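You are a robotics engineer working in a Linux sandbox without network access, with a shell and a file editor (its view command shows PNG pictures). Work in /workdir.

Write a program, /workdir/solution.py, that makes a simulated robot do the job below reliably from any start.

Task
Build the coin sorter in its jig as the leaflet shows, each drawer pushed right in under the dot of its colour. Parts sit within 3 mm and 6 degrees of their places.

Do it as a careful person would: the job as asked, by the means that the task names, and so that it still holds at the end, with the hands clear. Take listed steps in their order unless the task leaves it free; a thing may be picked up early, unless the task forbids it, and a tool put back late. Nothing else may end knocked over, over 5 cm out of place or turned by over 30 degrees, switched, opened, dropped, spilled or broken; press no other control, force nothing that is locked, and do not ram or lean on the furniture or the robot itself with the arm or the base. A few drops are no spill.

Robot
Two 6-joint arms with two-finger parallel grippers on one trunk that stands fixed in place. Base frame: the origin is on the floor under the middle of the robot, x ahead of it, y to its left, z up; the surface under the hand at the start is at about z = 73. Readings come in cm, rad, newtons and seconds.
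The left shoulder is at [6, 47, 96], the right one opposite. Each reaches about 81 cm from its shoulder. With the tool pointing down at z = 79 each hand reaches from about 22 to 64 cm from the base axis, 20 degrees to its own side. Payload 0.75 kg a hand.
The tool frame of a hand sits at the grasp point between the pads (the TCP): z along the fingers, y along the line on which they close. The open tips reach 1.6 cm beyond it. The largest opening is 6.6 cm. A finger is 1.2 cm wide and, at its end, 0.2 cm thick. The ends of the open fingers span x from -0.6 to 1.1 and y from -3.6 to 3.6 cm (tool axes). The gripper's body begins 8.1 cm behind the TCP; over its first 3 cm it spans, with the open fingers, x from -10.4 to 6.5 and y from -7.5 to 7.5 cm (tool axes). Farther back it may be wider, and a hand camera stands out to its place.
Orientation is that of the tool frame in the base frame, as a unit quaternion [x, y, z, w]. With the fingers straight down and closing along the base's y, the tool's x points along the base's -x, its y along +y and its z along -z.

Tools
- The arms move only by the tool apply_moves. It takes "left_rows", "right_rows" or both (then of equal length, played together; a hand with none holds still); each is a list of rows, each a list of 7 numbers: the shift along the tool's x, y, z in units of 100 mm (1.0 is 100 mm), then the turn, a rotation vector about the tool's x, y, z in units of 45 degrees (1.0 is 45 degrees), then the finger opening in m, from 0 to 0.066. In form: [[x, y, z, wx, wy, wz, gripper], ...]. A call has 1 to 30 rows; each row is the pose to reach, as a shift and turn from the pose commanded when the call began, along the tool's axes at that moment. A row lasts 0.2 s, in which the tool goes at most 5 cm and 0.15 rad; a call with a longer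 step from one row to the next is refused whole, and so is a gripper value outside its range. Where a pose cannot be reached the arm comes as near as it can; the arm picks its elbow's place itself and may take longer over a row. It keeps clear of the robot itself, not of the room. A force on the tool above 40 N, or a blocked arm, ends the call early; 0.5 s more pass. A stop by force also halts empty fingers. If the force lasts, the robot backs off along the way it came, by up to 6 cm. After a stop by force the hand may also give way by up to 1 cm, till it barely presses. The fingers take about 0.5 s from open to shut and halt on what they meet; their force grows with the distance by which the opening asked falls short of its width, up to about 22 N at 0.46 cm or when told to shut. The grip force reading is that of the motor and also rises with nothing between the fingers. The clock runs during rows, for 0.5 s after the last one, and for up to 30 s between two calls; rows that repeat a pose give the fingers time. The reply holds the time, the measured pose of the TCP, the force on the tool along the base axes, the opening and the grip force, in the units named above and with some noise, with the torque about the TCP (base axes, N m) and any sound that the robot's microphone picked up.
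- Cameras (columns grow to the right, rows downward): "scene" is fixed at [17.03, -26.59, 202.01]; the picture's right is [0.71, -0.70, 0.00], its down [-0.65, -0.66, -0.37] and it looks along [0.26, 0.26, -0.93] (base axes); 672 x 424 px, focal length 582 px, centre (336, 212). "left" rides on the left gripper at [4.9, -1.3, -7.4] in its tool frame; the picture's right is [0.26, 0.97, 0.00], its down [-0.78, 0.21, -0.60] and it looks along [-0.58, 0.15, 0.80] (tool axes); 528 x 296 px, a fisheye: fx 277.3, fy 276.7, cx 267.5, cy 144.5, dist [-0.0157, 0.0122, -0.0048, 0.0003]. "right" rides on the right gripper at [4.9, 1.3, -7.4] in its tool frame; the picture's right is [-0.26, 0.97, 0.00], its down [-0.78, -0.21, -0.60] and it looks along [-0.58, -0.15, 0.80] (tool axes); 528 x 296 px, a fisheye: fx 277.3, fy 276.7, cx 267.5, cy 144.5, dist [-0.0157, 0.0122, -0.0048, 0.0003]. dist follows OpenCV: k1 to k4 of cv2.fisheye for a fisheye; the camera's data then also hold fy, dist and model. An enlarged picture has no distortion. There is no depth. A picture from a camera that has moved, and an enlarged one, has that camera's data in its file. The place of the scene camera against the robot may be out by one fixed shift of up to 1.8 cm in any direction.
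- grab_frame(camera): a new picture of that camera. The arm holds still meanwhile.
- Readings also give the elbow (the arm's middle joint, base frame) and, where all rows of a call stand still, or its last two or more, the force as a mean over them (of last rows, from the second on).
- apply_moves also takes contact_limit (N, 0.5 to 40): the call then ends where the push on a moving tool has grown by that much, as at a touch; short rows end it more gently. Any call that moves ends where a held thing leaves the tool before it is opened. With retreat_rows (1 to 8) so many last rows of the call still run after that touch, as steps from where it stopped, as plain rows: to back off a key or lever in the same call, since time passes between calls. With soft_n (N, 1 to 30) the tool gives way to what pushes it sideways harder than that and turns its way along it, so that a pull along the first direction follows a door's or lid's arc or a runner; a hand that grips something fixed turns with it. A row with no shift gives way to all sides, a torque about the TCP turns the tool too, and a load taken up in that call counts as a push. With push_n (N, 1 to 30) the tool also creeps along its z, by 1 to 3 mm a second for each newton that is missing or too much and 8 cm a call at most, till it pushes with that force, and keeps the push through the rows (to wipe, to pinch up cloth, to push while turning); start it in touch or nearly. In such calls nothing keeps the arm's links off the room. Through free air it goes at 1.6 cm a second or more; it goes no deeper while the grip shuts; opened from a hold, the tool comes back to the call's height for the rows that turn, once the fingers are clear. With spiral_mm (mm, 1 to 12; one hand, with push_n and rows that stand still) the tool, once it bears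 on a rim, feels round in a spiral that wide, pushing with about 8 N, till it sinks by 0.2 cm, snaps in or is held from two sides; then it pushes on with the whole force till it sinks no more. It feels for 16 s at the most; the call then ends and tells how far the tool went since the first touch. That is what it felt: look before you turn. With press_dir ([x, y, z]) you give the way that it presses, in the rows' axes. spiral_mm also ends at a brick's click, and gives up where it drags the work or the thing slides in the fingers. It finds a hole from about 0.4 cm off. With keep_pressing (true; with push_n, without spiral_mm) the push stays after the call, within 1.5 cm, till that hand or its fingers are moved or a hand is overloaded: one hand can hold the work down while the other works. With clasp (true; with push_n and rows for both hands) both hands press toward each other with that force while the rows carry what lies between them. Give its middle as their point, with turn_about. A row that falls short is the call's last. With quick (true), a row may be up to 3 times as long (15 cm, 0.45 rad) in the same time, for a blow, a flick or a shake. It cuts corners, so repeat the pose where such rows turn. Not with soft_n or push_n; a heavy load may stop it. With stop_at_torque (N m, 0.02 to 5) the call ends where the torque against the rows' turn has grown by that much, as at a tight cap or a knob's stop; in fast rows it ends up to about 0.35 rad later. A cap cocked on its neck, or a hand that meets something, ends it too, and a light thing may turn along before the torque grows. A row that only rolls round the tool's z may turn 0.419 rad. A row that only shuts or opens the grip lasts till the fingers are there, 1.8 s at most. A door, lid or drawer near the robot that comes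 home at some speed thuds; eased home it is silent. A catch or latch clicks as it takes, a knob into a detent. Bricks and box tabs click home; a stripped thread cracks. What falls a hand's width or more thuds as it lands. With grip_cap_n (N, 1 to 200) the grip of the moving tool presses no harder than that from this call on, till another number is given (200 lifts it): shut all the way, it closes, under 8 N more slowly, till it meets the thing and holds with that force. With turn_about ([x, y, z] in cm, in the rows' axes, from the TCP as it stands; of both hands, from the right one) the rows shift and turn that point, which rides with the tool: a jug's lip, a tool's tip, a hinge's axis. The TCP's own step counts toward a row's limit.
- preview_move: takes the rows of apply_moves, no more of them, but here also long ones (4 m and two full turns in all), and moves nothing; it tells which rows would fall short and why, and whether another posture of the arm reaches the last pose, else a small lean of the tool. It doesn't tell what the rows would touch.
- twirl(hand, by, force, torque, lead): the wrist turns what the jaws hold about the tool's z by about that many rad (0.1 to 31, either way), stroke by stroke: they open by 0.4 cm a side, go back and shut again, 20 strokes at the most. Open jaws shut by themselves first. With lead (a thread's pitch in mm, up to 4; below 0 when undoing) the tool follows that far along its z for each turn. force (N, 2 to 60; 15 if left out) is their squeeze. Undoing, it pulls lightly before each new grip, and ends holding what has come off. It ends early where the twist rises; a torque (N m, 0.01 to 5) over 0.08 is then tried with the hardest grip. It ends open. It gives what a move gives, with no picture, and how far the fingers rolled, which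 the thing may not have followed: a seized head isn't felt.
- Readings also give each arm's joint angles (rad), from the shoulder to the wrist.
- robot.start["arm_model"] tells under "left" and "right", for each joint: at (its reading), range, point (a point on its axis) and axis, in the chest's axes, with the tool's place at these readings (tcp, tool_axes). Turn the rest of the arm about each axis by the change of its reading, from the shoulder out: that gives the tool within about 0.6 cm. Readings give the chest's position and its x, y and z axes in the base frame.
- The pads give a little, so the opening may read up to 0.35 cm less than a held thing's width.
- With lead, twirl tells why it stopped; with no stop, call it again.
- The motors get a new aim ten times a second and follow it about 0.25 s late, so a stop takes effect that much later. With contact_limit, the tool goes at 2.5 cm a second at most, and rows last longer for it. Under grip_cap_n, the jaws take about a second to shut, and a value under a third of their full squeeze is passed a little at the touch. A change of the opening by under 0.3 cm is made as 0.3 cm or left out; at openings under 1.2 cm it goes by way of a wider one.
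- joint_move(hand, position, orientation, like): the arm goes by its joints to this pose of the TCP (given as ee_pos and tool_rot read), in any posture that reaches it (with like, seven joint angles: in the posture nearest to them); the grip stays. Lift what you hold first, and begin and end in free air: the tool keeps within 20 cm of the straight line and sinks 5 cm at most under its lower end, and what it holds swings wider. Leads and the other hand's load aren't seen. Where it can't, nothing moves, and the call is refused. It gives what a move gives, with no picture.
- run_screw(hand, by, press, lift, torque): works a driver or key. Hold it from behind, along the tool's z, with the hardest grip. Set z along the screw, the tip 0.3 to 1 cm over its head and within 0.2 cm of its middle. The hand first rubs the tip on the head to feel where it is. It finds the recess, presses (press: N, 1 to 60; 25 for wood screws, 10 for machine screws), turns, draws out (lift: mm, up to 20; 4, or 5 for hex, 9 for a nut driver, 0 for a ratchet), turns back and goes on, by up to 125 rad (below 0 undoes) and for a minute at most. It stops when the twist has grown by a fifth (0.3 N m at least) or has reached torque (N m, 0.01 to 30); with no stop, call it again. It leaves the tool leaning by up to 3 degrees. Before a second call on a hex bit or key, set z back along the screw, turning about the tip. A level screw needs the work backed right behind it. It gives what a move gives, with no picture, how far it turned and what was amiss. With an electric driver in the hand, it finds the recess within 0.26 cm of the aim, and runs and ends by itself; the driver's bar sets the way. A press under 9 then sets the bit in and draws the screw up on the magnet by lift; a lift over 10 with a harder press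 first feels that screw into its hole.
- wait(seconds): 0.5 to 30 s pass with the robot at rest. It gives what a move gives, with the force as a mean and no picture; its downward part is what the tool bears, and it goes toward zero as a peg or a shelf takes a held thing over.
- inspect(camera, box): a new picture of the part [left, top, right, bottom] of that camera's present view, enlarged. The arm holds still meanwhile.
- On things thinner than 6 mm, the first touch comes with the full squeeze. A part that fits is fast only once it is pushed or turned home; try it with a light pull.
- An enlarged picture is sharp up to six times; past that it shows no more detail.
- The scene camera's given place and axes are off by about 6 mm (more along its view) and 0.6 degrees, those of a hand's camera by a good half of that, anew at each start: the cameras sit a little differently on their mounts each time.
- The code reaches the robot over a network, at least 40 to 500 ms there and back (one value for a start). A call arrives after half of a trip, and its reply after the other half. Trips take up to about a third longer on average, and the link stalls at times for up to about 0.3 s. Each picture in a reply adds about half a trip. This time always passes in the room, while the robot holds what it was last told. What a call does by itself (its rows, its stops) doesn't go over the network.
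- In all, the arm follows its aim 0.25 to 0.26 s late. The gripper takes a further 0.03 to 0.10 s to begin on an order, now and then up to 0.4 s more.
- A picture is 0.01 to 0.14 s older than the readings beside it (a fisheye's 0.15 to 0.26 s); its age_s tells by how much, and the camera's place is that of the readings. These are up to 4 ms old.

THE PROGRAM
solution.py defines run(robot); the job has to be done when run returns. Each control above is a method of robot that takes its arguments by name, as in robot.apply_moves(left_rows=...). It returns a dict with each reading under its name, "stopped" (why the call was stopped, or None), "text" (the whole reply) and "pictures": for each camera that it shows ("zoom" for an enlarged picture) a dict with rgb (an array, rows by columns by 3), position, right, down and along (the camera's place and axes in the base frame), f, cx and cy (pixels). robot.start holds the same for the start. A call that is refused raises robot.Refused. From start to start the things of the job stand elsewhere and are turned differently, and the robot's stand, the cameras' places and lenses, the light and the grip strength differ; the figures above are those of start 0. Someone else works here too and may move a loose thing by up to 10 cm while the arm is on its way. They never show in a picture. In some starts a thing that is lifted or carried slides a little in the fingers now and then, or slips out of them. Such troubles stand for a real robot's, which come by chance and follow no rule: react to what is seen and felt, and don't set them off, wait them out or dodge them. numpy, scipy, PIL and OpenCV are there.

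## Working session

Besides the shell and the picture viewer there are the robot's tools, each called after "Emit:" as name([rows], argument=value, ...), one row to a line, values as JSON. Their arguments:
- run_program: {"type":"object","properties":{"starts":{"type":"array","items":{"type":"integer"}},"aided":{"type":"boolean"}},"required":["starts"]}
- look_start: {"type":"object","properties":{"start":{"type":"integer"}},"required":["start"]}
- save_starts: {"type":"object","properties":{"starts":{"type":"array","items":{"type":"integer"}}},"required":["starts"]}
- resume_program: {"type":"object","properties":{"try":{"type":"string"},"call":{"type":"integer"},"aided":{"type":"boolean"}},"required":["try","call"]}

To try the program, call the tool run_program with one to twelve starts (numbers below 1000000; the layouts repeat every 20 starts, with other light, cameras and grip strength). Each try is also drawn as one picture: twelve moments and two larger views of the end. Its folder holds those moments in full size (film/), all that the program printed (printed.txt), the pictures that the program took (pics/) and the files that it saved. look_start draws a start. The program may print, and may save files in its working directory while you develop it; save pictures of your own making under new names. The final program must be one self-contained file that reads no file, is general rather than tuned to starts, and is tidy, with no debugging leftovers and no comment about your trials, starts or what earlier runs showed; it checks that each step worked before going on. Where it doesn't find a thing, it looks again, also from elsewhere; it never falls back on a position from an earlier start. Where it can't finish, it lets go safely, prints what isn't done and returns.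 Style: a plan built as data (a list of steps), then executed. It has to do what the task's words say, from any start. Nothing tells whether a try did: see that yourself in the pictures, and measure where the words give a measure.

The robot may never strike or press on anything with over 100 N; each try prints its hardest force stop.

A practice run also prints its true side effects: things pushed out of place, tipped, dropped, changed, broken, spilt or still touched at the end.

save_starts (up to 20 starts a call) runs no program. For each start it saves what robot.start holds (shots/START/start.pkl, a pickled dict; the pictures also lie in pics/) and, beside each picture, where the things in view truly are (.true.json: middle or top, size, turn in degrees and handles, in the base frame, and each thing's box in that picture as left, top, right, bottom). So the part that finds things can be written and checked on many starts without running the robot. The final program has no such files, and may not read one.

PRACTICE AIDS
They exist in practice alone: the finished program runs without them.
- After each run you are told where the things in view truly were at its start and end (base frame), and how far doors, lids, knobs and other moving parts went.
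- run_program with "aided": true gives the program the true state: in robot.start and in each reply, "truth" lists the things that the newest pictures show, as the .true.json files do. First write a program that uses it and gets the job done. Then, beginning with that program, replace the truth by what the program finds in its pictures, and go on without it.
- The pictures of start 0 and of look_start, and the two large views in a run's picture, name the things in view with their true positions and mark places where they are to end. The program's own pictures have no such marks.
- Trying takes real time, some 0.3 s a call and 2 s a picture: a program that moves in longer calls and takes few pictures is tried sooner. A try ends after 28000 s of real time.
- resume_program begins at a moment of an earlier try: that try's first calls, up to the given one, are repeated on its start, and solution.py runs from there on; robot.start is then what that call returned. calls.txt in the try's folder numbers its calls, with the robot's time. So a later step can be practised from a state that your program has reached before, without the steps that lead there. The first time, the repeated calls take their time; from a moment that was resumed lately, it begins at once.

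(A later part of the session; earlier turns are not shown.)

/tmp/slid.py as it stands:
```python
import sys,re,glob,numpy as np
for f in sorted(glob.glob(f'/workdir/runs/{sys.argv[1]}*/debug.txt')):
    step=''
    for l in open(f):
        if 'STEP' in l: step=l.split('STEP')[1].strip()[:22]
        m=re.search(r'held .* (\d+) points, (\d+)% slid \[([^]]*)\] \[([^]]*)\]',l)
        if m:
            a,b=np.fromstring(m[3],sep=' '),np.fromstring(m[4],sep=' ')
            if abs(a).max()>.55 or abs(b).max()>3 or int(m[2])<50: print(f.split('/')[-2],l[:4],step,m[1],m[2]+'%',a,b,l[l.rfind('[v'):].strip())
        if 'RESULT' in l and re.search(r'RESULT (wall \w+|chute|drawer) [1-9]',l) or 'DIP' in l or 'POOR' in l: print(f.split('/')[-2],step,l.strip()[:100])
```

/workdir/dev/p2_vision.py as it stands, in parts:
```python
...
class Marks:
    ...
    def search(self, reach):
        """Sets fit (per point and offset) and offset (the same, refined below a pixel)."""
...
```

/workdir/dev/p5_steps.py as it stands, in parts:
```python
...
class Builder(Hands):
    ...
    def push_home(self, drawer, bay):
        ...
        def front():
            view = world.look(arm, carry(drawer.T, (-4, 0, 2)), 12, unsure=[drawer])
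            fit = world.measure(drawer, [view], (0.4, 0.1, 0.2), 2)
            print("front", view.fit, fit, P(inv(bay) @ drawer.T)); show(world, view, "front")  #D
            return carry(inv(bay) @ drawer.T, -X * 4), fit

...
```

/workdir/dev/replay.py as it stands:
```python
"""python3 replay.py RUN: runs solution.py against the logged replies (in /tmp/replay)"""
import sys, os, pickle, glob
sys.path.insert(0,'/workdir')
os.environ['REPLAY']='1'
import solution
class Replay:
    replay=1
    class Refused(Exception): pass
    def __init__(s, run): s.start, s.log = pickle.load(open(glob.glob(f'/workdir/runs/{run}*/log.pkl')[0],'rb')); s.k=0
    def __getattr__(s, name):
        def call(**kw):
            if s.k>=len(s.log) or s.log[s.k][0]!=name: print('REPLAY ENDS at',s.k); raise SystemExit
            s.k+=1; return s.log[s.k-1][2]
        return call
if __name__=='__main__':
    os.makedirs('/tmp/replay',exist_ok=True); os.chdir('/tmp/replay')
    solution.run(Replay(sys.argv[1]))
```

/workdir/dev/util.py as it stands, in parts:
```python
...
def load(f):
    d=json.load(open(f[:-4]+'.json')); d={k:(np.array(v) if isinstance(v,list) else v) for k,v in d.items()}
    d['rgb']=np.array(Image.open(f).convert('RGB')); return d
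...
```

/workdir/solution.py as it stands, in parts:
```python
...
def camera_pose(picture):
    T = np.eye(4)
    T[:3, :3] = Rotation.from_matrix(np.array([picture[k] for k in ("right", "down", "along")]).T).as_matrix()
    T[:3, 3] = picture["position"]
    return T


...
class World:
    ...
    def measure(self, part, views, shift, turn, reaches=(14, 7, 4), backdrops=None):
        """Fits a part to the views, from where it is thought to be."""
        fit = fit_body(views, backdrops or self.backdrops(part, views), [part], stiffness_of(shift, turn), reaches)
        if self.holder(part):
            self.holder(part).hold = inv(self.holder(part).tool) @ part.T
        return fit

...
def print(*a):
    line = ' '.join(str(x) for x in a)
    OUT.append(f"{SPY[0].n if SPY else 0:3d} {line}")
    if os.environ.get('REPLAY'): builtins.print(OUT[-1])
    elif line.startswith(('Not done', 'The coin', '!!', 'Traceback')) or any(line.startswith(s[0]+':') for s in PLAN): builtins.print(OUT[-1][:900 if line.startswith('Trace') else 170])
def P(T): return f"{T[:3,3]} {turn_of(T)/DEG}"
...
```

View /tmp/m.png

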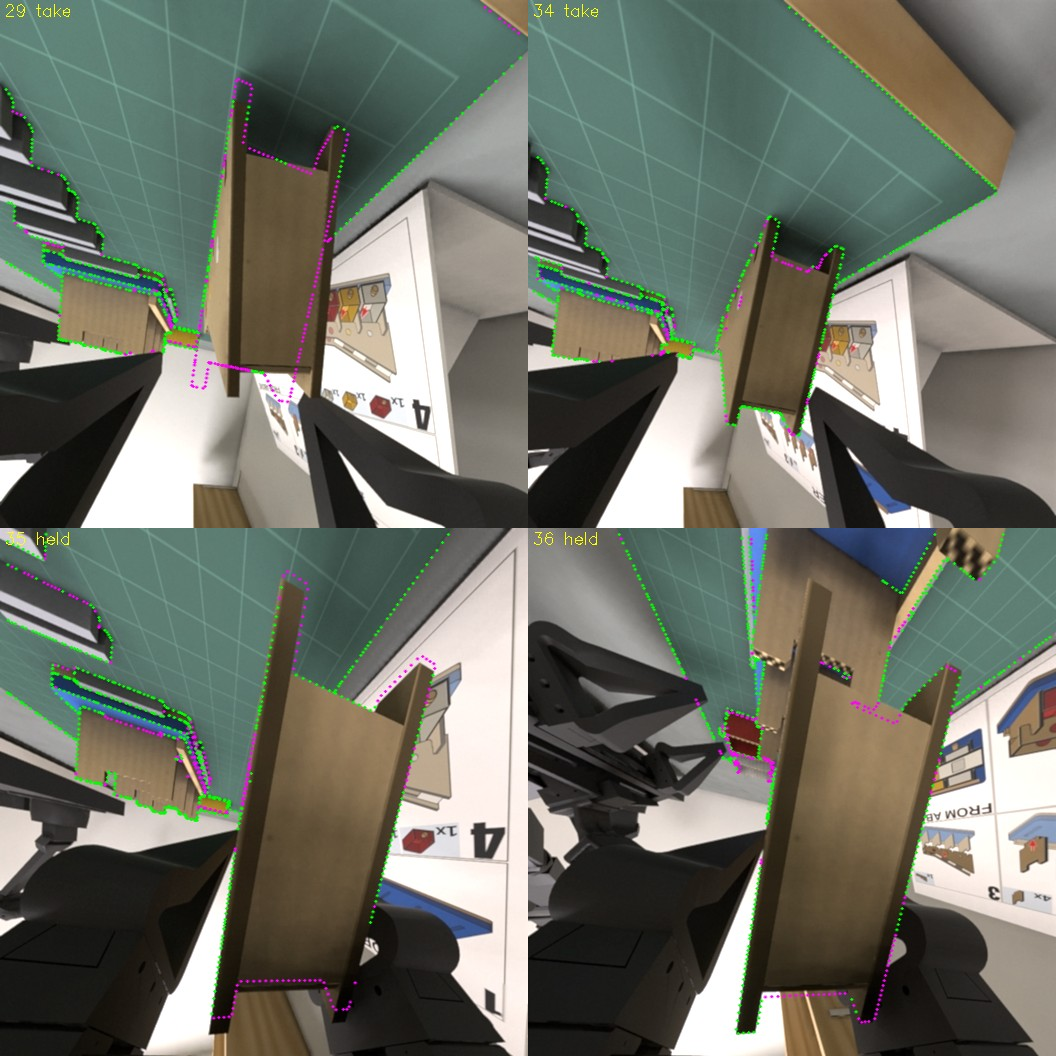

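```bash
cd /workdir; grep -h -B1 -A11 "wider -40" runs/020_start8/debug.txt runs/020_start11/debug.txt runs/019_start15/debug.txt runs/018_start15/debug.txt | sed -E 's/held \[.*\)\] \[[^]]*\] \[[^]]*\]/held/' | cut -c1-150 | head -120; grep -h POOR runs/020*/debug.txt runs/017*/debug.txt
```

```text
108 held 30 points, 51% slid [ 0.   -0.1   0.08] [-0.99  0.4  -0.23] at [-0.96  2.93  0.75] [-1.18  0.56 -0.01]
108   wider -40 36 points, 57% slid [ 0.57 -0.35  1.83] [ 10.06 -31.3   -5.88]
108   wider -32 34 points, 60% slid [ 0.87 -0.18  1.24] [  7.72 -25.59  -4.71]
108   wider -24 21 points, 45% slid [ 1.87 -0.03  0.87] [  7.95 -24.53  -6.64]
108   wider -16 20 points, 43% slid [1.42 0.08 0.51] [  4.72 -17.07  -3.42]
108   wider -8 21 points, 47% slid [ 0.77 -0.    0.32] [ 1.69 -8.08 -1.92]
108   wider 0 34 points, 62% slid [-0.44 -0.18  0.29] [-1.24  1.28  0.31]
108   wider 8 33 points, 63% slid [-0.59 -0.21  0.15] [-1.84  4.04  0.45]
108   wider 16 21 points, 47% slid [-1.27 -0.42 -0.3 ] [-4.91 14.69  0.25]
108   wider 24 18 points, 38% slid [-2.37 -0.72 -0.45] [-6.73 21.21  0.45]
108   wider 32 18 points, 32% slid [-3.45 -0.83 -0.74] [-7.47 26.22  3.19]
108   wider 40 10 points, 17% slid [-3.84 -0.47  0.37] [-5.49 40.48  0.74] [v22]
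108 RESULT wall left 0 [ 0.61 -0.22  1.8 ] [  9.92 -31.12  -5.64]
114 held 59 points, 38% slid [-0.07  0.08 -0.01] [-0.    2.01  0.51] at [-0.57  2.85  4.23] [-17.11   1.01   0.08]
114   wider -40 33 points, 22% slid [3.55 0.35 0.05] [  8.07 -42.97  -0.17]
114   wider -32 40 points, 27% slid [ 1.8   0.28 -1.45] [ -3.26 -16.58   6.18]
114   wider -24 51 points, 33% slid [ 1.69  0.27 -1.47] [ -3.36 -15.57   6.33]
114   wider -16 42 points, 28% slid [ 1.1   0.2  -1.15] [-3.37 -6.84  6.46]
114   wider -8 72 points, 49% slid [-0.89 -0.05 -0.93] [-3.21 10.71  3.17]
114   wider 0 69 points, 52% slid [-1.19 -0.06 -0.81] [-6.07 19.11  4.71]
114   wider 8 124 points, 87% slid [-1.63 -0.08 -1.26] [-9.19 30.46  5.93]
114   wider 16 119 points, 87% slid [-1.63 -0.08 -1.26] [-9.16 30.41  5.92]
114   wider 24 125 points, 87% slid [-1.63 -0.08 -1.26] [-9.23 30.43  5.98]
114   wider 32 102 points, 74% slid [-1.64 -0.09 -1.09] [-9.98 32.2   6.2 ]
114   wider 40 101 points, 74% slid [-1.64 -0.09 -1.08] [-9.97 32.21  6.18] [v23] [v24]
119       hover [ 0.05 -0.33  1.58] [-15.81  -0.26  -0.25] [-1.3  2.1 -2.9]
--
154 held 34 points, 60% slid [ 0.01 -0.14  0.  ] [-1.19 -0.76  0.13] at [-0.94  8.74  0.71] [-1.01 -0.19  0.1 ]
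154   wider -40 38 points, 64% slid [ 0.55 -0.42  1.89] [  9.82 -32.2   -5.99]
154   wider -32 28 points, 54% slid [ 1.79 -0.2   1.46] [  8.84 -28.06  -7.79]
154   wider -24 30 points, 62% slid [ 0.74 -0.16  1.02] [  5.77 -22.58  -3.11]
154   wider -16 24 points, 56% slid [1.44 0.05 0.46] [  4.04 -17.31  -2.86]
154   wider -8 24 points, 55% slid [ 0.6  -0.06 -0.08] [ 0.51 -6.44 -1.12]
154   wider 0 31 points, 62% slid [-0.52 -0.24  0.31] [-1.86  1.27  0.71]
154   wider 8 31 points, 65% slid [-0.7  -0.25 -0.05] [-3.22  6.61  1.32]
154   wider 16 24 points, 53% slid [-1.11 -0.36 -0.43] [-5.09 13.77  1.28]
154   wider 24 20 points, 45% slid [-2.37 -0.63 -0.56] [-6.83 21.03  2.48]
154   wider 32 20 points, 42% slid [-3.26 -0.82 -0.17] [-8.21 26.93  3.17]
154   wider 40 17 points, 30% slid [-4.06 -1.05 -0.07] [-11.    37.9    2.89] [v31]
154 RESULT wall left 0 [0.06 0.04 0.01] [-1.01 -0.19  0.1 ]
--
174 held 111 points, 52% slid [ 0.07 -0.13 -0.1 ] [-0.6  -0.31 -0.29] at [10.86 18.48  7.81] [-0.11 -0.55  0.15]
174   wider -40 33 points, 12% slid [-0.72 -3.04  4.35] [-43.36  -6.21  -4.24]
174   wider -32 55 points, 28% slid [-0.19 -1.85  2.3 ] [-27.96  -5.31  -1.94]
174   wider -24 101 points, 48% slid [-0.   -0.08  0.87] [-5.09 -0.07 -0.57]
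174   wider -16 112 points, 52% slid [ 0.07 -0.14 -0.09] [-0.66 -0.32 -0.3 ]
174   wider -8 111 points, 51% slid [ 0.07 -0.13 -0.09] [-0.62 -0.32 -0.29]
174   wider 0 111 points, 52% slid [ 0.07 -0.13 -0.1 ] [-0.61 -0.31 -0.29]
174   wider 8 112 points, 52% slid [ 0.07 -0.13 -0.1 ] [-0.58 -0.31 -0.29]
174   wider 16 111 points, 52% slid [ 0.07 -0.13 -0.11] [-0.52 -0.31 -0.28]
174   wider 24 119 points, 55% slid [ 0.04 -0.08  0.01] [ 0.12 -0.06 -0.33]
174   wider 32 65 points, 29% slid [-0.08  2.44 -0.4 ] [21.35  2.73  1.27]
174   wider 40 50 points, 17% slid [ 0.15  3.66 -1.09] [35.33  4.36  4.74] [v34]
178 held 263 points, 71% slid [ 0.24 -0.03  0.65] [ 1.22 -1.31  2.71] at [-0.65  0.52 14.29] [ 1.31 -1.22  2.04] [v35] [v36]
--
 94 held 35 points, 56% slid [0.25 0.04 0.06] [-0.58  1.06  0.24] at [-0.94  3.09  4.1 ] [-0.38  0.7   0.04]
 94   wider -40 24 points, 39% slid [ 2.12 -0.32  1.33] [ 12.67 -32.41 -11.82]
 94   wider -32 26 points, 41% slid [ 1.42 -0.42  1.5 ] [ 10.29 -27.43 -10.52]
 94   wider -24 27 points, 44% slid [ 1.5  -0.39  1.41] [ 10.33 -27.46 -10.52]
 94   wider -16 29 points, 41% slid [ 0.87 -0.47  1.22] [  6.51 -18.44  -9.2 ]
 94   wider -8 28 points, 43% slid [ 0.87 -0.37  0.9 ] [  4.66 -13.93  -7.77]
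 94   wider 0 35 points, 56% slid [0.26 0.04 0.05] [-0.58  1.03  0.23]
 94   wider 8 22 points, 35% slid [-0.38 -0.55  0.89] [ 1.25 -4.53 -5.46]
 94   wider 16 19 points, 31% slid [-1.22 -0.85  0.54] [-5.54 14.34 -5.77]
 94   wider 24 31 points, 39% slid [-2.59 -0.49 -0.42] [-4.88 18.47  3.97]
 94   wider 32 21 points, 28% slid [-2.72 -0.13 -0.27] [-3.29 32.3   0.73]
 94   wider 40 18 points, 20% slid [-4.83 -0.42  0.03] [-8.81 36.42 13.99] [v20]
 96 held 50 points, 75% slid [-0.05 -0.01  0.02] [ 0.39  0.58 -0.  ] at [-1.16  2.85  2.15] [-14.71   0.93   0.09] [v21]
--
102 held 30 points, 54% slid [ 0.02 -0.12  0.03] [-1.32 -0.14 -0.28] at [-0.95  2.92  0.81] [-1.66  0.41 -0.4 ]
102   wider -40 43 points, 68% slid [ 1.2  -0.35  1.64] [ 12.47 -38.17  -7.85]
102   wider -32 36 points, 61% slid [ 1.66 -0.18  1.09] [ 10.63 -33.76  -7.23]
102   wider -24 25 points, 51% slid [ 1.77 -0.16  1.06] [  8.34 -27.21  -7.53]
102   wider -16 25 points, 48% slid [ 1.3  -0.28  0.49] [  3.99 -15.21  -7.43]
102   wider -8 23 points, 53% slid [ 0.54 -0.02  0.01] [ 0.2  -5.6  -0.85]
102   wider 0 31 points, 61% slid [-0.47 -0.21  0.25] [-1.48  0.26  0.36]
102   wider 8 28 points, 58% slid [-0.66 -0.27 -0.12] [-2.96  5.79  0.19]
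102   wider 16 20 points, 48% slid [-1.36 -0.48 -0.5 ] [-5.5  14.79  0.08]
102   wider 24 19 points, 48% slid [-2.3  -0.58 -0.63] [-6.98 21.9   2.22]
102   wider 32 16 points, 37% slid [-3.06 -0.77 -0.47] [-9.04 30.26  2.31]
102   wider 40 10 points, 18% slid [-3.9  -0.53 -0.44] [-7.96 40.61  4.83] [v22]
102 RESULT wall left 0 [ 1.25 -0.21  1.71] [ 12.07 -37.66  -7.92]
108 held 60 points, 39% slid [-0.45  0.02  0.02] [-2.11  4.22  3.18] at [-1.38  2.69  3.8 ] [-18.43   4.87   2.1 ]
108   wider -40 54 points, 40% slid [3.71 1.66 1.27] [ 21.12 -45.23  -0.77]
108   wider -32 40 points, 33% slid [3.97 0.79 1.11] [  1.36 -40.47   9.52]
108   wider -24 51 points, 33% slid [ 1.71  0.47 -0.89] [ -4.14 -15.8    8.99]
108   wider -16 50 points, 35% slid [ 1.32  0.41 -1.43] [-5.   -8.49  8.95]
108   wider -8 41 points, 32% slid [ 0.96  0.36 -1.06] [-6.   -1.31  9.52]
108   wider 0 135 points, 92% slid [-1.42 -0.01 -0.58] [-11.53  29.88   8.41]
108   wider 8 124 points, 89% slid [-1.42 -0.01 -0.57] [-11.58  30.02   8.42]
108   wider 16 122 points, 87% slid [-1.42 -0.01 -0.56] [-11.67  30.2    8.44]
108   wider 24 128 points, 92% slid [-1.42 -0.01 -0.57] [-11.61  30.03   8.43]
108   wider 32 128 points, 91% slid [-1.42 -0.01 -0.58] [-11.57  29.96   8.43]
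108   wider 40 120 points, 88% slid [-1.42 -0.01 -0.56] [-11.67  30.25   8.43] [v23] [v24]
113       hover [ 0.07 -0.4   1.7 ] [-16.04  -0.21   0.05] [ 2.6 -3.2 -2.7]
--
188 held 118 points, 54% slid [ 0.22 -0.11  0.28] [-2.67 -3.05 -0.55] at [12.61 16.87  7.31] [-1.87 -2.66  3.98]
188   wider -40 42 points, 15% slid [ 0.75 -2.2   2.28] [-29.51  -5.75   2.15]
188   wider -32 53 points, 21% slid [-0.03 -2.12  2.47] [-30.78  -7.1   -2.  ]
188   wider -24 93 points, 45% slid [ 0.14 -0.25  0.81] [-5.98 -3.27 -1.07]
188   wider -16 116 points, 54% slid [ 0.22 -0.12  0.3 ] [-2.82 -3.14 -0.56]
188   wider -8 115 points, 53% slid [ 0.22 -0.12  0.28] [-2.72 -3.02 -0.58]
188   wider 0 109 points, 51% slid [ 0.23 -0.14  0.15] [-2.13 -2.08 -0.53]
188   wider 8 118 points, 55% slid [ 0.22 -0.12  0.27] [-2.65 -2.98 -0.56]
188   wider 16 117 points, 54% slid [ 0.22 -0.11  0.28] [-2.71 -3.08 -0.56]
188   wider 24 68 points, 31% slid [ 0.24  1.88 -0.25] [14.28 -1.79  0.9 ]
188   wider 32 49 points, 22% slid [ 0.26  2.91 -0.81] [24.45 -1.35  1.66]
188   wider 40 40 points, 13% slid [ 0.47  4.48 -1.71] [39.05 -0.27  4.38] [v43]
193 held 282 points, 79% slid [-0.12  0.02  0.02] [2.41 3.57 0.63] at [-1.07  0.45 14.  ] [2.56 3.64 0.02] [v44] [v45]
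170 POOR LOOK 160 points, 32% 134 points, 100%
170 POOR LOOK 160 points, 32% 134 points, 100%
173 POOR LOOK 232 points, 52% 61 points, 79%
173 POOR LOOK 233 points, 52% 62 points, 79%
181 POOR LOOK 102 points, 48% 53 points, 64%
181 POOR LOOK 88 points, 44% 8 points, 10%
182 POOR LOOK 467 points, 55% 79 points, 54%
182 POOR LOOK 463 points, 55% 80 points, 54%
184 POOR LOOK 103 points, 48% 66 points, 78%
184 POOR LOOK 96 points, 49% 20 points, 22%
185 POOR LOOK 442 points, 57% 73 points, 51%
185 POOR LOOK 450 points, 57% 74 points, 52%
```

```bash
cd /workdir; python3 - <<'E'
import pickle, numpy as np, sys
sys.path.insert(0,'.')
import solution as s
for n in (0,1,3,15):
    st=pickle.load(open(f'shots/{n}/start.pkl','rb'))
    p=st['pictures']['scene']; T=s.camera_pose(p)
    if n==0:
        for uv,z in (((327,95),73),((467,203),73),((467,203),75),((556,107),95),((556,107),100),((556,107),90)):
            d=T[:3,:3]@np.array([(uv[0]-p['cx'])/p['f'],(uv[1]-p['cy'])/p['f'],1]); print(uv,T[:3,3]+d*(z-T[2,3])/d[2]-(54,0,75))
import cv2
ims=[cv2.imread(f'shots/{n}/pics/000_scene.png') for n in (0,15,3,7)]
cv2.imwrite('/tmp/m.png',np.vstack([np.hstack(ims[:2]),np.hstack(ims[2:])]))
E
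```

```text
(327, 95) [19.95 34.3  -2.  ]
(467, 203) [ 22.69 -10.86  -2.  ]
(467, 203) [ 21.77 -11.1    0.  ]
(556, 107) [ 42.77 -12.43  20.  ]
(556, 107) [ 39.05 -13.09  25.  ]
(556, 107) [ 46.5  -11.77  15.  ]
```

View /tmp/m.png

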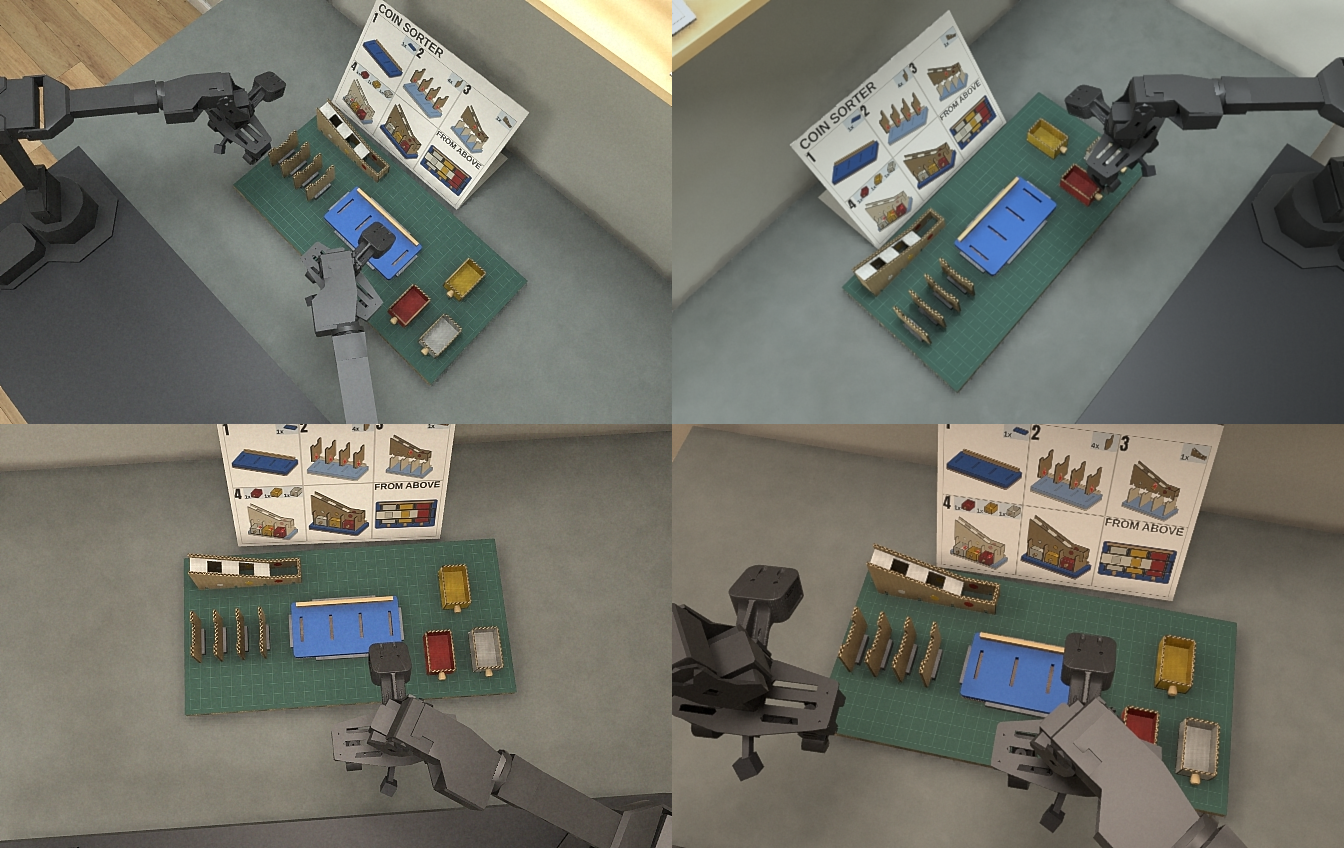

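```bash
cd /workdir; python3 /tmp/slid.py 020 | cut -c1-160; python3 /tmp/slid.py 017 | cut -c1-160; grep -h "front " runs/020*/debug.txt | sed -E 's/ +/ /g' | cut -c1-120 | head -60
```

```text
020_start11 108  stand wall 3 in its sl 60 39% [-0.45  0.02  0.02] [-2.11  4.22  3.18] 
020_start11 stand wall 3 in its sl 119 RESULT wall left 1 [ 0.09 -0.05  1.16] [-0.56 -1.04 -0.06]
020_start11 stand wall 3 in its sl 132 RESULT wall left 2 [-0.07  0.03  0.02] [-0.43  0.63  0.16]
020_start11 188  set the chute into the 118 54% [ 0.22 -0.11  0.28] [-2.67 -3.05 -0.55] 
020_start11 193  set the chute into the 282 79% [-0.12  0.02  0.02] [2.41 3.57 0.63] [v45]
020_start14 stand wall 1 in its sl 66 RESULT wall right 1 [-0.03  0.01  0.05] [1.36 0.09 0.09]
020_start16 171  set the chute into the 140 69% [ 0.58 -0.09 -0.19] [-0.46 -1.66  1.39] [v32]
020_start16 176  set the chute into the 288 81% [-0.1   0.05  0.58] [0.4  0.77 0.27] [v34]
020_start16 set the chute into the 201 RESULT chute 1 [ 0.01 -0.04  0.08] [-0.31  0.86  1.17]
020_start17  47  stand wall 1 in its sl 81 90% [-0.15 -0.06 -0.47] [0.01 3.41 0.29] [v10]
020_start17 stand wall 1 in its sl 73 RESULT wall right 1 [-0.03 -0.04  0.03] [ 0.43  0.22 -0.27]
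020_start17 stand wall 4 in its sl 163 RESULT wall left 1 [0.05 0.02 0.16] [ 0.23 -2.2  -0.26]
020_start17 set the chute into the 210 RESULT chute 1 [0.01 0.02 0.07] [0.14 0.21 0.57]
020_start18 stand wall 1 in its sl 75 RESULT wall right 1 [0.02 0.06 1.11] [-0.21  0.17  0.36]
020_start18 stand wall 1 in its sl 88 RESULT wall right 2 [-0.04 -0.03  0.06] [0.76 0.38 0.03]
020_start18 stand wall 3 in its sl 154 RESULT wall left 1 [ 0.22 -0.09  1.07] [ 1.11 -0.7  -0.72]
020_start18 stand wall 3 in its sl 169 RESULT wall left 2 [ 0.04  0.03 -0.01] [-1.5  -0.89 -0.59]
020_start35 stand wall 4 in its sl 188 RESULT wall left 1 [0.03 0.04 0.07] [-0.04 -0.91 -0.2 ]
020_start35 210  set the chute into the 243 75% [ 1.3  -0.01 -0.05] [ 1.2  -1.7   8.68] [v40]
020_start8 114  stand wall 3 in its sl 59 38% [-0.07  0.08 -0.01] [-0.    2.01  0.51] 
020_start8 stand wall 3 in its sl 125 RESULT wall left 1 [-0.05  0.04  0.  ] [-0.31  0.55  0.35]
020_start8 178  set the chute into the 263 71% [ 0.24 -0.03  0.65] [ 1.22 -1.31  2.71] [v36]
017_start15 141  stand wall 4 in its sl 38 64% [-0.28 -0.12 -0.28] [-0.04  5.52  0.03] [v29]
017_start15 166  set the chute into the 153 74% [0.41 0.03 0.06] [-0.04 -1.74  3.11] [v34]
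017_start15 set the chute into the 170 POOR LOOK 160 points, 32% 134 points, 100%
017_start15 set the chute into the 170 POOR LOOK 160 points, 32% 134 points, 100%
017_start15 170  set the chute into the 14 10% [0.04 0.1  0.06] [ 0.87  1.18 -0.23] 
017_start15 set the chute into the 173 POOR LOOK 232 points, 52% 61 points, 79%
017_start15 set the chute into the 173 POOR LOOK 233 points, 52% 62 points, 79%
017_start15 174  set the chute into the 12 3% [-0.12  0.4   0.09] [ 1.02 -0.52  1.64] 
017_start15 set the chute into the 181 POOR LOOK 102 points, 48% 53 points, 64%
017_start15 set the chute into the 181 POOR LOOK 88 points, 44% 8 points, 10%
017_start15 set the chute into the 182 POOR LOOK 467 points, 55% 79 points, 54%
017_start15 set the chute into the 182 POOR LOOK 463 points, 55% 80 points, 54%
017_start15 182  set the chute into the 51 13% [ 0.07  0.38 -0.45] [-0.69 -5.34 -2.37] 
017_start15 set the chute into the 184 POOR LOOK 103 points, 48% 66 points, 78%
017_start15 set the chute into the 184 POOR LOOK 96 points, 49% 20 points, 22%
017_start15 set the chute into the 185 POOR LOOK 442 points, 57% 73 points, 51%
017_start15 set the chute into the 185 POOR LOOK 450 points, 57% 74 points, 52%
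017_start15 185  set the chute into the 57 20% [-0.11 -0.09  0.18] [-2.11 -1.04 -0.75] 
017_start15 189  set the chute into the 35 39% [-0.06  0.01  0.1 ] [1.19 2.14 1.21] 
017_start15 193  set the chute into the 54 43% [0.03 0.02 0.11] [-0.58 -0.57 -0.3 ] 
017_start4 136  set the chute into the 108 57% [-0.45  0.01  0.1 ] [-1.01 -0.27 -3.45] [v30]
017_start6 stand wall 1 in its sl 60 RESULT wall right 1 [ 0.   -0.01  0.05] [ 1.27 -0.14  0.24]
017_start9 stand wall 1 in its sl 69 RESULT wall right 1 [ 0.01 -0.03  0.02] [ 0.1  -0.19  0.14]
017_start9 152  set the chute into the 135 71% [-0.77 -0.23  0.08] [-0.57 -0.23 -3.5 ] [v34]
017_start9 156  set the chute into the 253 84% [ 0.89  0.19 -0.14] [ 2.13 -1.57  5.55] [v36]
237 front 567 points, 79% 146 points, 73% [-3.81 0.07 0. ] [0.12 0.15 0.68] [v55]
245 front 429 points, 84% 81 points, 60% [ 0.17 -0.12 0.25] [-0.5 -0.8 -0.75] [v56]
272 front 565 points, 80% 184 points, 84% [-3.94 -0.11 0.02] [0.16 0.23 0.16] [v60]
280 front 489 points, 79% 97 points, 67% [ 0.28 -0.13 0.19] [-0.28 -1.09 -0.25] [v61]
307 front 678 points, 74% 94 points, 55% [-3.75 -0.09 0. ] [ 0.06 0.01 -0.46] [v65]
315 front 583 points, 74% 84 points, 66% [ 0.37 -0.01 0.05] [ 0.28 -0.41 0.21] [v66]
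214 front 528 points, 74% 168 points, 80% [-3.89 0.13 -0. ] [-0.07 0.09 -0.9 ] [v47]
223 front 421 points, 79% 80 points, 59% [ 0.16 -0.07 0.28] [-0.14 -0.79 -0.82] [v48]
231 front 430 points, 80% 76 points, 58% [ 0.31 -0.08 0.13] [-0.74 -0.47 -0.61] [v49]
256 front 536 points, 83% 175 points, 82% [-4. 0.13 0.03] [ 0.32 0.13 -0.38] [v53]
265 front 499 points, 79% 91 points, 65% [0.3 0.03 0.19] [-0.69 -1.16 -1.07] [v54]
291 front 763 points, 83% 107 points, 61% [-3.79 -0.02 0.01] [-0.26 0.21 -1.23] [v58]
299 front 638 points, 80% 82 points, 65% [0.32 0.04 0.03] [0.24 0.33 0.07] [v59]
250 front 505 points, 77% 149 points, 77% [-3.97 -0.06 -0.01] [ 0.33 0.22 -0.29] [v53]
258 front 357 points, 84% 81 points, 59% [ 0.17 -0.13 0.29] [-0. -0.83 -0.5 ] [v54]
267 front 361 points, 86% 82 points, 62% [ 0.18 -0.14 0.27] [-0.07 -0.77 -0.59] [v55]
278 front 358 points, 85% 81 points, 61% [ 0.17 -0.12 0.29] [-0.22 -0.77 -0.34] [v56]
295 front 528 points, 78% 138 points, 91% [ 0.16 -0.16 0.23] [-0.25 -1.42 -0.81] [v61]
305 front 352 points, 83% 70 points, 57% [ 0.18 -0.12 0.28] [-0.26 -0.86 -0.35] [v62]
315 front 355 points, 87% 78 points, 61% [ 0.2 -0.1 0.26] [ 0.03 -0.79 -0.33] [v63]
326 front 360 points, 85% 72 points, 59% [ 0.16 -0.13 0.28] [-0.08 -0.72 -0.56] [v64]
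343 front 528 points, 79% 130 points, 77% [ 0.15 -0.15 0.23] [-0.3 -1.3 -0.73] [v69]
351 front 346 points, 84% 73 points, 62% [ 0.18 -0.12 0.28] [-0.31 -0.88 -0.52] [v70]
361 front 361 points, 86% 88 points, 65% [ 0.19 -0.13 0.3 ] [-0.14 -1.11 -0.55] [v71]
370 front 356 points, 87% 86 points, 66% [ 0.16 -0.13 0.29] [-0.02 -0.94 -0.65] [v72]
244 front 521 points, 79% 169 points, 82% [-4.07 0.19 0. ] [0.09 0.18 0.16] [v54]
252 front 405 points, 85% 81 points, 65% [ 0.21 -0.04 0.24] [-0.28 -0.74 -1.53] [v55]
280 front 534 points, 82% 178 points, 84% [-3.8 -0.13 0.05] [0.34 0.14 0.25] [v59]
288 front 472 points, 82% 85 points, 68% [ 0.25 -0.12 0.22] [-0.38 -1. -0.38] [v60]
316 front 657 points, 75% 114 points, 69% [-3.64 0.01 0.03] [-0.53 -0.15 -1.44] [v64]
324 front 621 points, 80% 84 points, 63% [ 0.39 -0. 0.04] [ 0.37 -0.45 0.22] [v65]
203 front 498 points, 74% 143 points, 81% [-4.1 -0.08 -0. ] [-0.23 0.2 0.67] [v42]
212 front 374 points, 83% 71 points, 55% [-0.1 -0.06 0.01] [-0. -0.19 0.72] [v43]
220 front 375 points, 82% 78 points, 59% [-0.08 0.02 0.11] [-0.07 -0.41 1.02] [v44]
230 front 368 points, 83% 79 points, 60% [-0. -0.06 0.34] [ 0.07 -1.67 -0.1 ] [v45]
248 front 553 points, 80% 131 points, 82% [-0.1 -0.14 0.24] [-0.36 -1.17 -0.87] [v50]
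257 front 368 points, 82% 82 points, 59% [-0.04 -0.09 0.31] [-0.02 -0.93 -0.43] [v51]
268 front 372 points, 84% 87 points, 63% [-0.04 -0.08 0.31] [-0.21 -0.99 -0.27] [v52]
280 front 359 points, 78% 83 points, 59% [-0.01 -0.11 0.29] [ 0.07 -0.49 -1.04] [v53]
297 front 557 points, 80% 130 points, 83% [-0.02 -0.13 0.25] [-0.27 -1.24 -1.02] [v58]
306 front 351 points, 79% 76 points, 50% [-0.08 -0.06 0.21] [ 0.69 0.78 -0.84] [v59]
315 front 358 points, 79% 79 points, 53% [-0.05 -0.09 0.19] [ 0.4 0.72 -0.97] [v60]
324 front 350 points, 82% 76 points, 52% [-0.06 -0.07 0.38] [-0.13 -0.96 -0.58] [v61]
341 front 528 points, 80% 136 points, 87% [-0.03 -0.14 0.24] [-0.43 -1.24 -1.25] [v66]
351 front 354 points, 79% 75 points, 51% [-0.13 -0.06 0.25] [-0.59 0.71 -0.29] [v67]
361 front 359 points, 79% 70 points, 52% [ 0.01 -0.08 0.33] [-0. -0.91 -0.66] [v68]
369 front 368 points, 78% 67 points, 50% [-0.01 -0.08 0.34] [ 0.06 -0.86 -0.76] [v69]
260 front 532 points, 78% 157 points, 78% [-3.89 0.02 -0. ] [-0.06 0.01 0.31] [v50]
270 front 343 points, 73% 80 points, 65% [ 0.15 -0.12 0.27] [-0.27 -0.66 -0.78] [v51]
279 front 340 points, 74% 79 points, 58% [ 0.23 -0.09 0.18] [-0.65 -0.52 -0.39] [v52]
306 front 568 points, 87% 175 points, 85% [-3.93 -0.12 0.05] [0.21 0.1 0.44] [v56]
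314 front 472 points, 78% 98 points, 72% [ 0.27 -0.09 0.19] [-0.22 -1.04 -0.08] [v57]
344 front 697 points, 88% 127 points, 73% [-4.14 -0.1 0.07] [ 0.42 -0.27 0.82] [v61]
352 front 547 points, 81% 83 points, 59% [ 0.32 -0.06 0.09] [-0.04 0.01 -0.15] [v62]
223 front 566 points, 78% 150 points, 77% [-4.02 -0.05 -0.01] [0.49 0.22 0.24] [v46]
235 front 380 points, 77% 86 points, 61% [ 0.17 -0.17 0.14] [ 0.34 0.47 -0.84] [v47]
244 front 380 points, 80% 75 points, 58% [ 0.16 -0.14 0.28] [-0.2 -0.79 -0.39] [v48]
253 front 403 points, 85% 79 points, 59% [ 0.14 -0.13 0.36] [-0.23 -1.36 -0.48] [v49]
271 front 578 points, 78% 133 points, 82% [ 0.14 -0.18 0.21] [-0.25 -1.19 -0.74] [v54]
280 front 394 points, 82% 76 points, 56% [ 0.16 -0.14 0.3 ] [-0.05 -0.98 -0.52] [v55]
```

```bash
cd /workdir; python3 - <<'E'
import re,glob,numpy as np,pickle
sh=[];gr=[]
for f in sorted(glob.glob('runs/020*/debug.txt')):
    for l in open(f):
        for m in re.finditer(r'\((\d+) points, (\d+)%, (\d+) points, (\d+)%\)',l): sh.append([int(x) for x in m.groups()])
        m=re.search(r'take .* (\d+) points, (\d+)% (\d+) points, (\d+)%',l)
        if m: sh.append([int(x) for x in m.groups()])
sh=np.array(sh); print(np.percentile(sh,[0,1,5,25,50],axis=0))
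F=[]
for f in sorted(glob.glob('runs/020*/log.pkl')):
    st,log=pickle.load(open(f,'rb'))
    dbg=open(f.replace('log.pkl','debug.txt')).read()
    contact={int(m[1]) for m in re.finditer(r'(?m)^ *(\d+) +(touch|swept|upright|down|push|turned|lowered|under|in) ',dbg)}
    for k,(n,kw,o) in enumerate(log,1):
        if n=='apply_moves' and k not in contact:
            s='left' if 'left_rows' in kw else 'right'
            F.append(o[s+'_wrist_force'])
            if o[s+'_wrist_force'][2]>7 or np.hypot(*o[s+'_wrist_force'][:2])>17: print(f.split('/')[1],k,s,o[s+'_wrist_force'],o[s+'_ee_pos'],o[s+'_width'])
F=np.array(F); print(np.percentile(np.c_[F,np.hypot(F[:,0],F[:,1])],[0,1,50,99,100],axis=0))
E
```

```text
[[194.   61.    0.    0. ]
 [207.   63.2   0.    0. ]
 [291.   70.    3.   21. ]
 [403.   77.   67.   65. ]
 [522.   82.  127.   83. ]]
020_start11 162 left [3.4, 0.9, 7.6] [65.22, 29.33, 86.45] 2.79
020_start11 165 left [0.4, 0.3, 7.3] [65.26, 29.28, 86.16] 6.6
020_start13 136 left [-4.0, 3.0, 9.3] [64.94, 28.71, 85.6] 2.81
020_start13 137 left [-9.3, 1.1, 7.6] [65.02, 28.68, 85.35] 6.59
020_start13 139 left [2.8, 0.1, 7.6] [65.05, 28.65, 85.31] 6.59
020_start14 179 left [17.1, -1.7, -5.3] [65.04, 27.14, 83.39] 6.58
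020_start18 205 left [-11.5, -0.6, 8.8] [63.72, 27.66, 83.48] 6.59
020_start18 206 left [-5.4, -0.9, 11.3] [63.91, 27.77, 83.43] 6.59
020_start18 207 left [-4.3, -2.2, 14.5] [64.01, 27.91, 83.38] 6.59
020_start18 208 left [12.8, -3.9, 18.4] [63.99, 27.94, 83.31] 6.59
020_start18 209 left [14.7, -5.3, 20.2] [63.89, 27.95, 83.27] 6.59
020_start18 210 left [-6.1, 5.1, 29.6] [65.41, 26.05, 82.48] 6.59
020_start18 211 left [-11.4, 9.5, 31.1] [63.8, 23.85, 79.55] 6.59
020_start18 212 left [-9.0, 7.8, 23.3] [63.52, 22.84, 79.67] 6.59
020_start18 213 left [-9.9, 2.2, 20.8] [63.51, 22.82, 79.7] 6.59
020_start18 214 left [-13.6, -1.7, 18.0] [63.6, 22.85, 79.78] 6.59
020_start18 215 left [7.9, -6.0, 14.0] [64.14, 23.31, 79.91] 6.59
020_start18 216 left [-1.1, -1.8, 18.4] [64.51, 23.9, 80.49] 4.58
020_start18 217 left [-0.1, -3.7, 13.1] [64.4, 24.17, 79.8] 6.59
020_start19 138 left [-8.9, 2.0, 9.8] [65.06, 28.7, 86.07] 2.81
020_start3 156 left [-11.8, -0.1, 9.0] [64.76, 22.36, 84.0] 6.61
020_start3 157 left [-8.9, -1.4, 12.2] [64.98, 22.78, 84.0] 6.61
020_start3 158 left [14.7, -4.1, 15.2] [64.92, 22.84, 83.96] 6.61
020_start3 159 left [15.5, -6.1, 18.0] [64.72, 22.51, 83.89] 6.61
020_start3 160 left [-6.2, -4.5, 20.9] [64.71, 22.63, 83.88] 6.61
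020_start3 161 left [-5.3, -4.3, 21.0] [64.73, 22.73, 83.81] 6.61
020_start35 207 left [14.3, -9.7, -2.8] [53.13, -4.84, 94.17] 3.85
020_start35 216 left [14.2, -10.0, -3.5] [52.77, -4.58, 89.17] 3.85
020_start8 160 left [0.6, 0.6, 7.6] [64.51, 28.4, 85.51] 2.83
[[-16.2        -14.6         -7.5          0.1       ]
 [-13.         -10.9         -6.1          0.3       ]
 [  0.2         -0.2          1.5          6.18142378]
 [ 13.4          9.8          8.8         15.24729484]
 [ 17.1         14.3         31.1         17.36778627]]
```

```bash
cd /workdir; python3 - <<'E'
import cv2,numpy as np,pickle
def crop(f): 
    im=cv2.imread(f); return cv2.resize(im[114:414,114:414],None,fx=2,fy=2,interpolation=cv2.INTER_CUBIC)
st,log=pickle.load(open('runs/020_start19/log.pkl','rb'))
raw=log[256][2]['pictures']['zoom']['rgb'][...,::-1]; cv2.imwrite('/tmp/raw.png',(255*(raw/255)**.7).astype(np.uint8))
st,log=pickle.load(open('runs/020_start13/log.pkl','rb'))
raw=log[298][2]['pictures']['zoom']['rgb'][...,::-1]; cv2.imwrite('/tmp/raw2.png',(255*(raw/255)**.7).astype(np.uint8))
cv2.imwrite('/tmp/m.png',np.vstack([np.hstack([crop('runs/020_start19/v051.jpg'),crop('/tmp/raw.png')]),np.hstack([crop('runs/020_start13/v059.jpg'),crop('/tmp/raw2.png')])]))
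E
```

```text
(no output)
```

View /tmp/m.png

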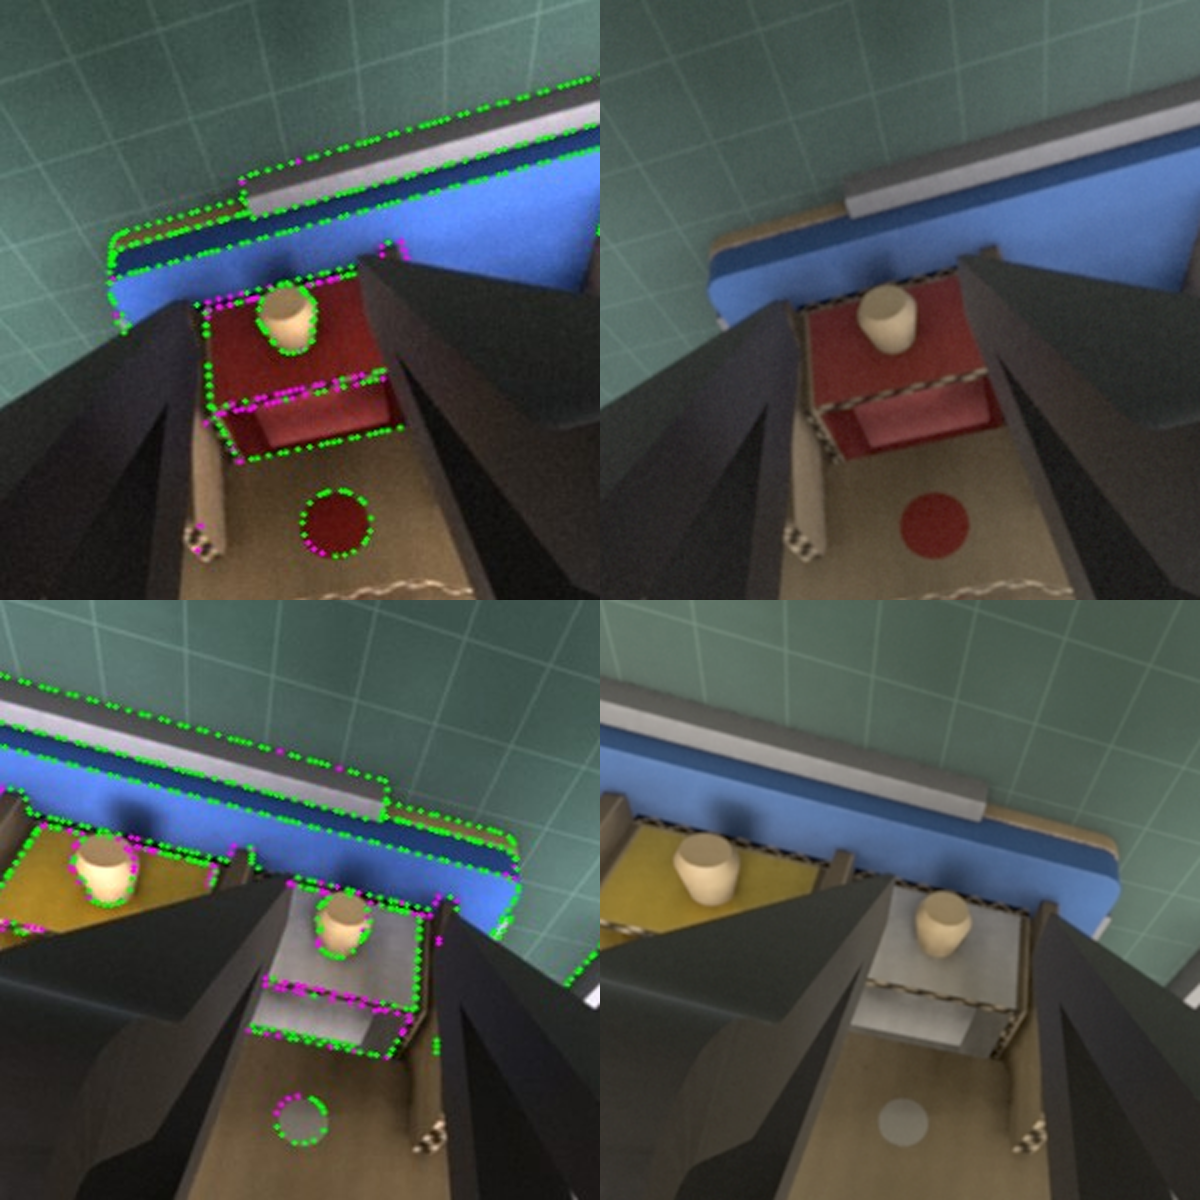

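```bash
cd /workdir/dev; cp p5_steps.py /tmp/p5_020.py; python3 - <<'E'
s=open('/workdir/runs/020_start19/solution.py').read()
s=s.replace("""            fit = world.measure(drawer, [view], (0.4, 0.1, 0.2), 2)
""","""            keep = drawer.T
            fit = world.measure(drawer, [view], (0.4, 0.1, 0.01), (0.1, 0.1, 1))
            print("NEWFRONT", drawer.name, fit, P(inv(bay) @ drawer.T))
            drawer.T = keep
            fit = world.measure(drawer, [view], (0.4, 0.1, 0.2), 2)
""")
import os; os.makedirs('/tmp/rp',exist_ok=True); open('/tmp/rp/solution.py','w').write(s)
open('/tmp/rp/replay.py','w').write(open('replay.py').read().replace("'/workdir')","'/tmp/rp')"))
E
cd /tmp/rp; (time python3 replay.py 020_start19 | grep NEWFRONT | head -6) 2>&1 & (python3 replay.py 020_start8 | grep NEWFRONT > /tmp/rp/8.txt); wait; cat /tmp/rp/8.txt
```

```text
203 NEWFRONT red drawer 148 points, 84% [-4.08 -0.07  0.  ] [-0.    0.03  0.6 ]
212 NEWFRONT red drawer 78 points, 59% [-0.1  -0.07 -0.  ] [ 0.   -0.    0.58]
220 NEWFRONT red drawer 74 points, 55% [-0.   -0.03 -0.  ] [-0.   -0.    0.43]
230 NEWFRONT red drawer 86 points, 64% [ 0.17 -0.18  0.  ] [ 0.01  0.02 -1.04]
248 NEWFRONT red drawer 111 points, 73% [ 0.2  -0.01  0.  ] [0.01 0.01 0.53]
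257 NEWFRONT red drawer 64 points, 50% [ 0.2  -0.03  0.  ] [ 0.   -0.    0.46]

real	4m6.750s
user	3m27.096s
sys	0m0.918s
223 NEWFRONT red drawer 148 points, 76% [-4.   -0.07  0.  ] [0.02 0.03 0.22]
235 NEWFRONT red drawer 86 points, 62% [ 0.36 -0.21  0.  ] [ 0.    0.03 -0.62]
244 NEWFRONT red drawer 75 points, 56% [ 0.37 -0.2   0.  ] [ 0.01  0.04 -0.48]
253 NEWFRONT red drawer 73 points, 53% [ 0.38 -0.15  0.  ] [ 0.    0.01 -0.28]
271 NEWFRONT red drawer 131 points, 80% [ 0.36 -0.12  0.01] [0.   0.04 0.03]
280 NEWFRONT red drawer 79 points, 55% [ 0.37 -0.19  0.  ] [-0.    0.01 -0.51]
291 NEWFRONT red drawer 79 points, 57% [ 0.38 -0.17  0.  ] [ 0.    0.01 -0.45]
300 NEWFRONT red drawer 62 points, 42% [ 0.38 -0.09  0.  ] [-0.    0.01  0.28]
317 NEWFRONT red drawer 130 points, 85% [ 0.35 -0.14  0.01] [ 0.01  0.06 -0.29]
329 NEWFRONT red drawer 81 points, 57% [ 0.38 -0.15  0.  ] [-0.    0.01 -0.21]
357 NEWFRONT yellow drawer 160 points, 75% [-4.03 -0.12  0.  ] [0.   0.   1.76]
366 NEWFRONT yellow drawer 91 points, 68% [ 0.37 -0.12  0.  ] [ 0.    0.01 -0.74]
395 NEWFRONT white drawer 94 points, 55% [-3.67 -0.11 -0.  ] [ 0.   -0.01 -0.5 ]
403 NEWFRONT white drawer 74 points, 59% [ 0.39 -0.04  0.  ] [0.01 0.   0.31]
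```

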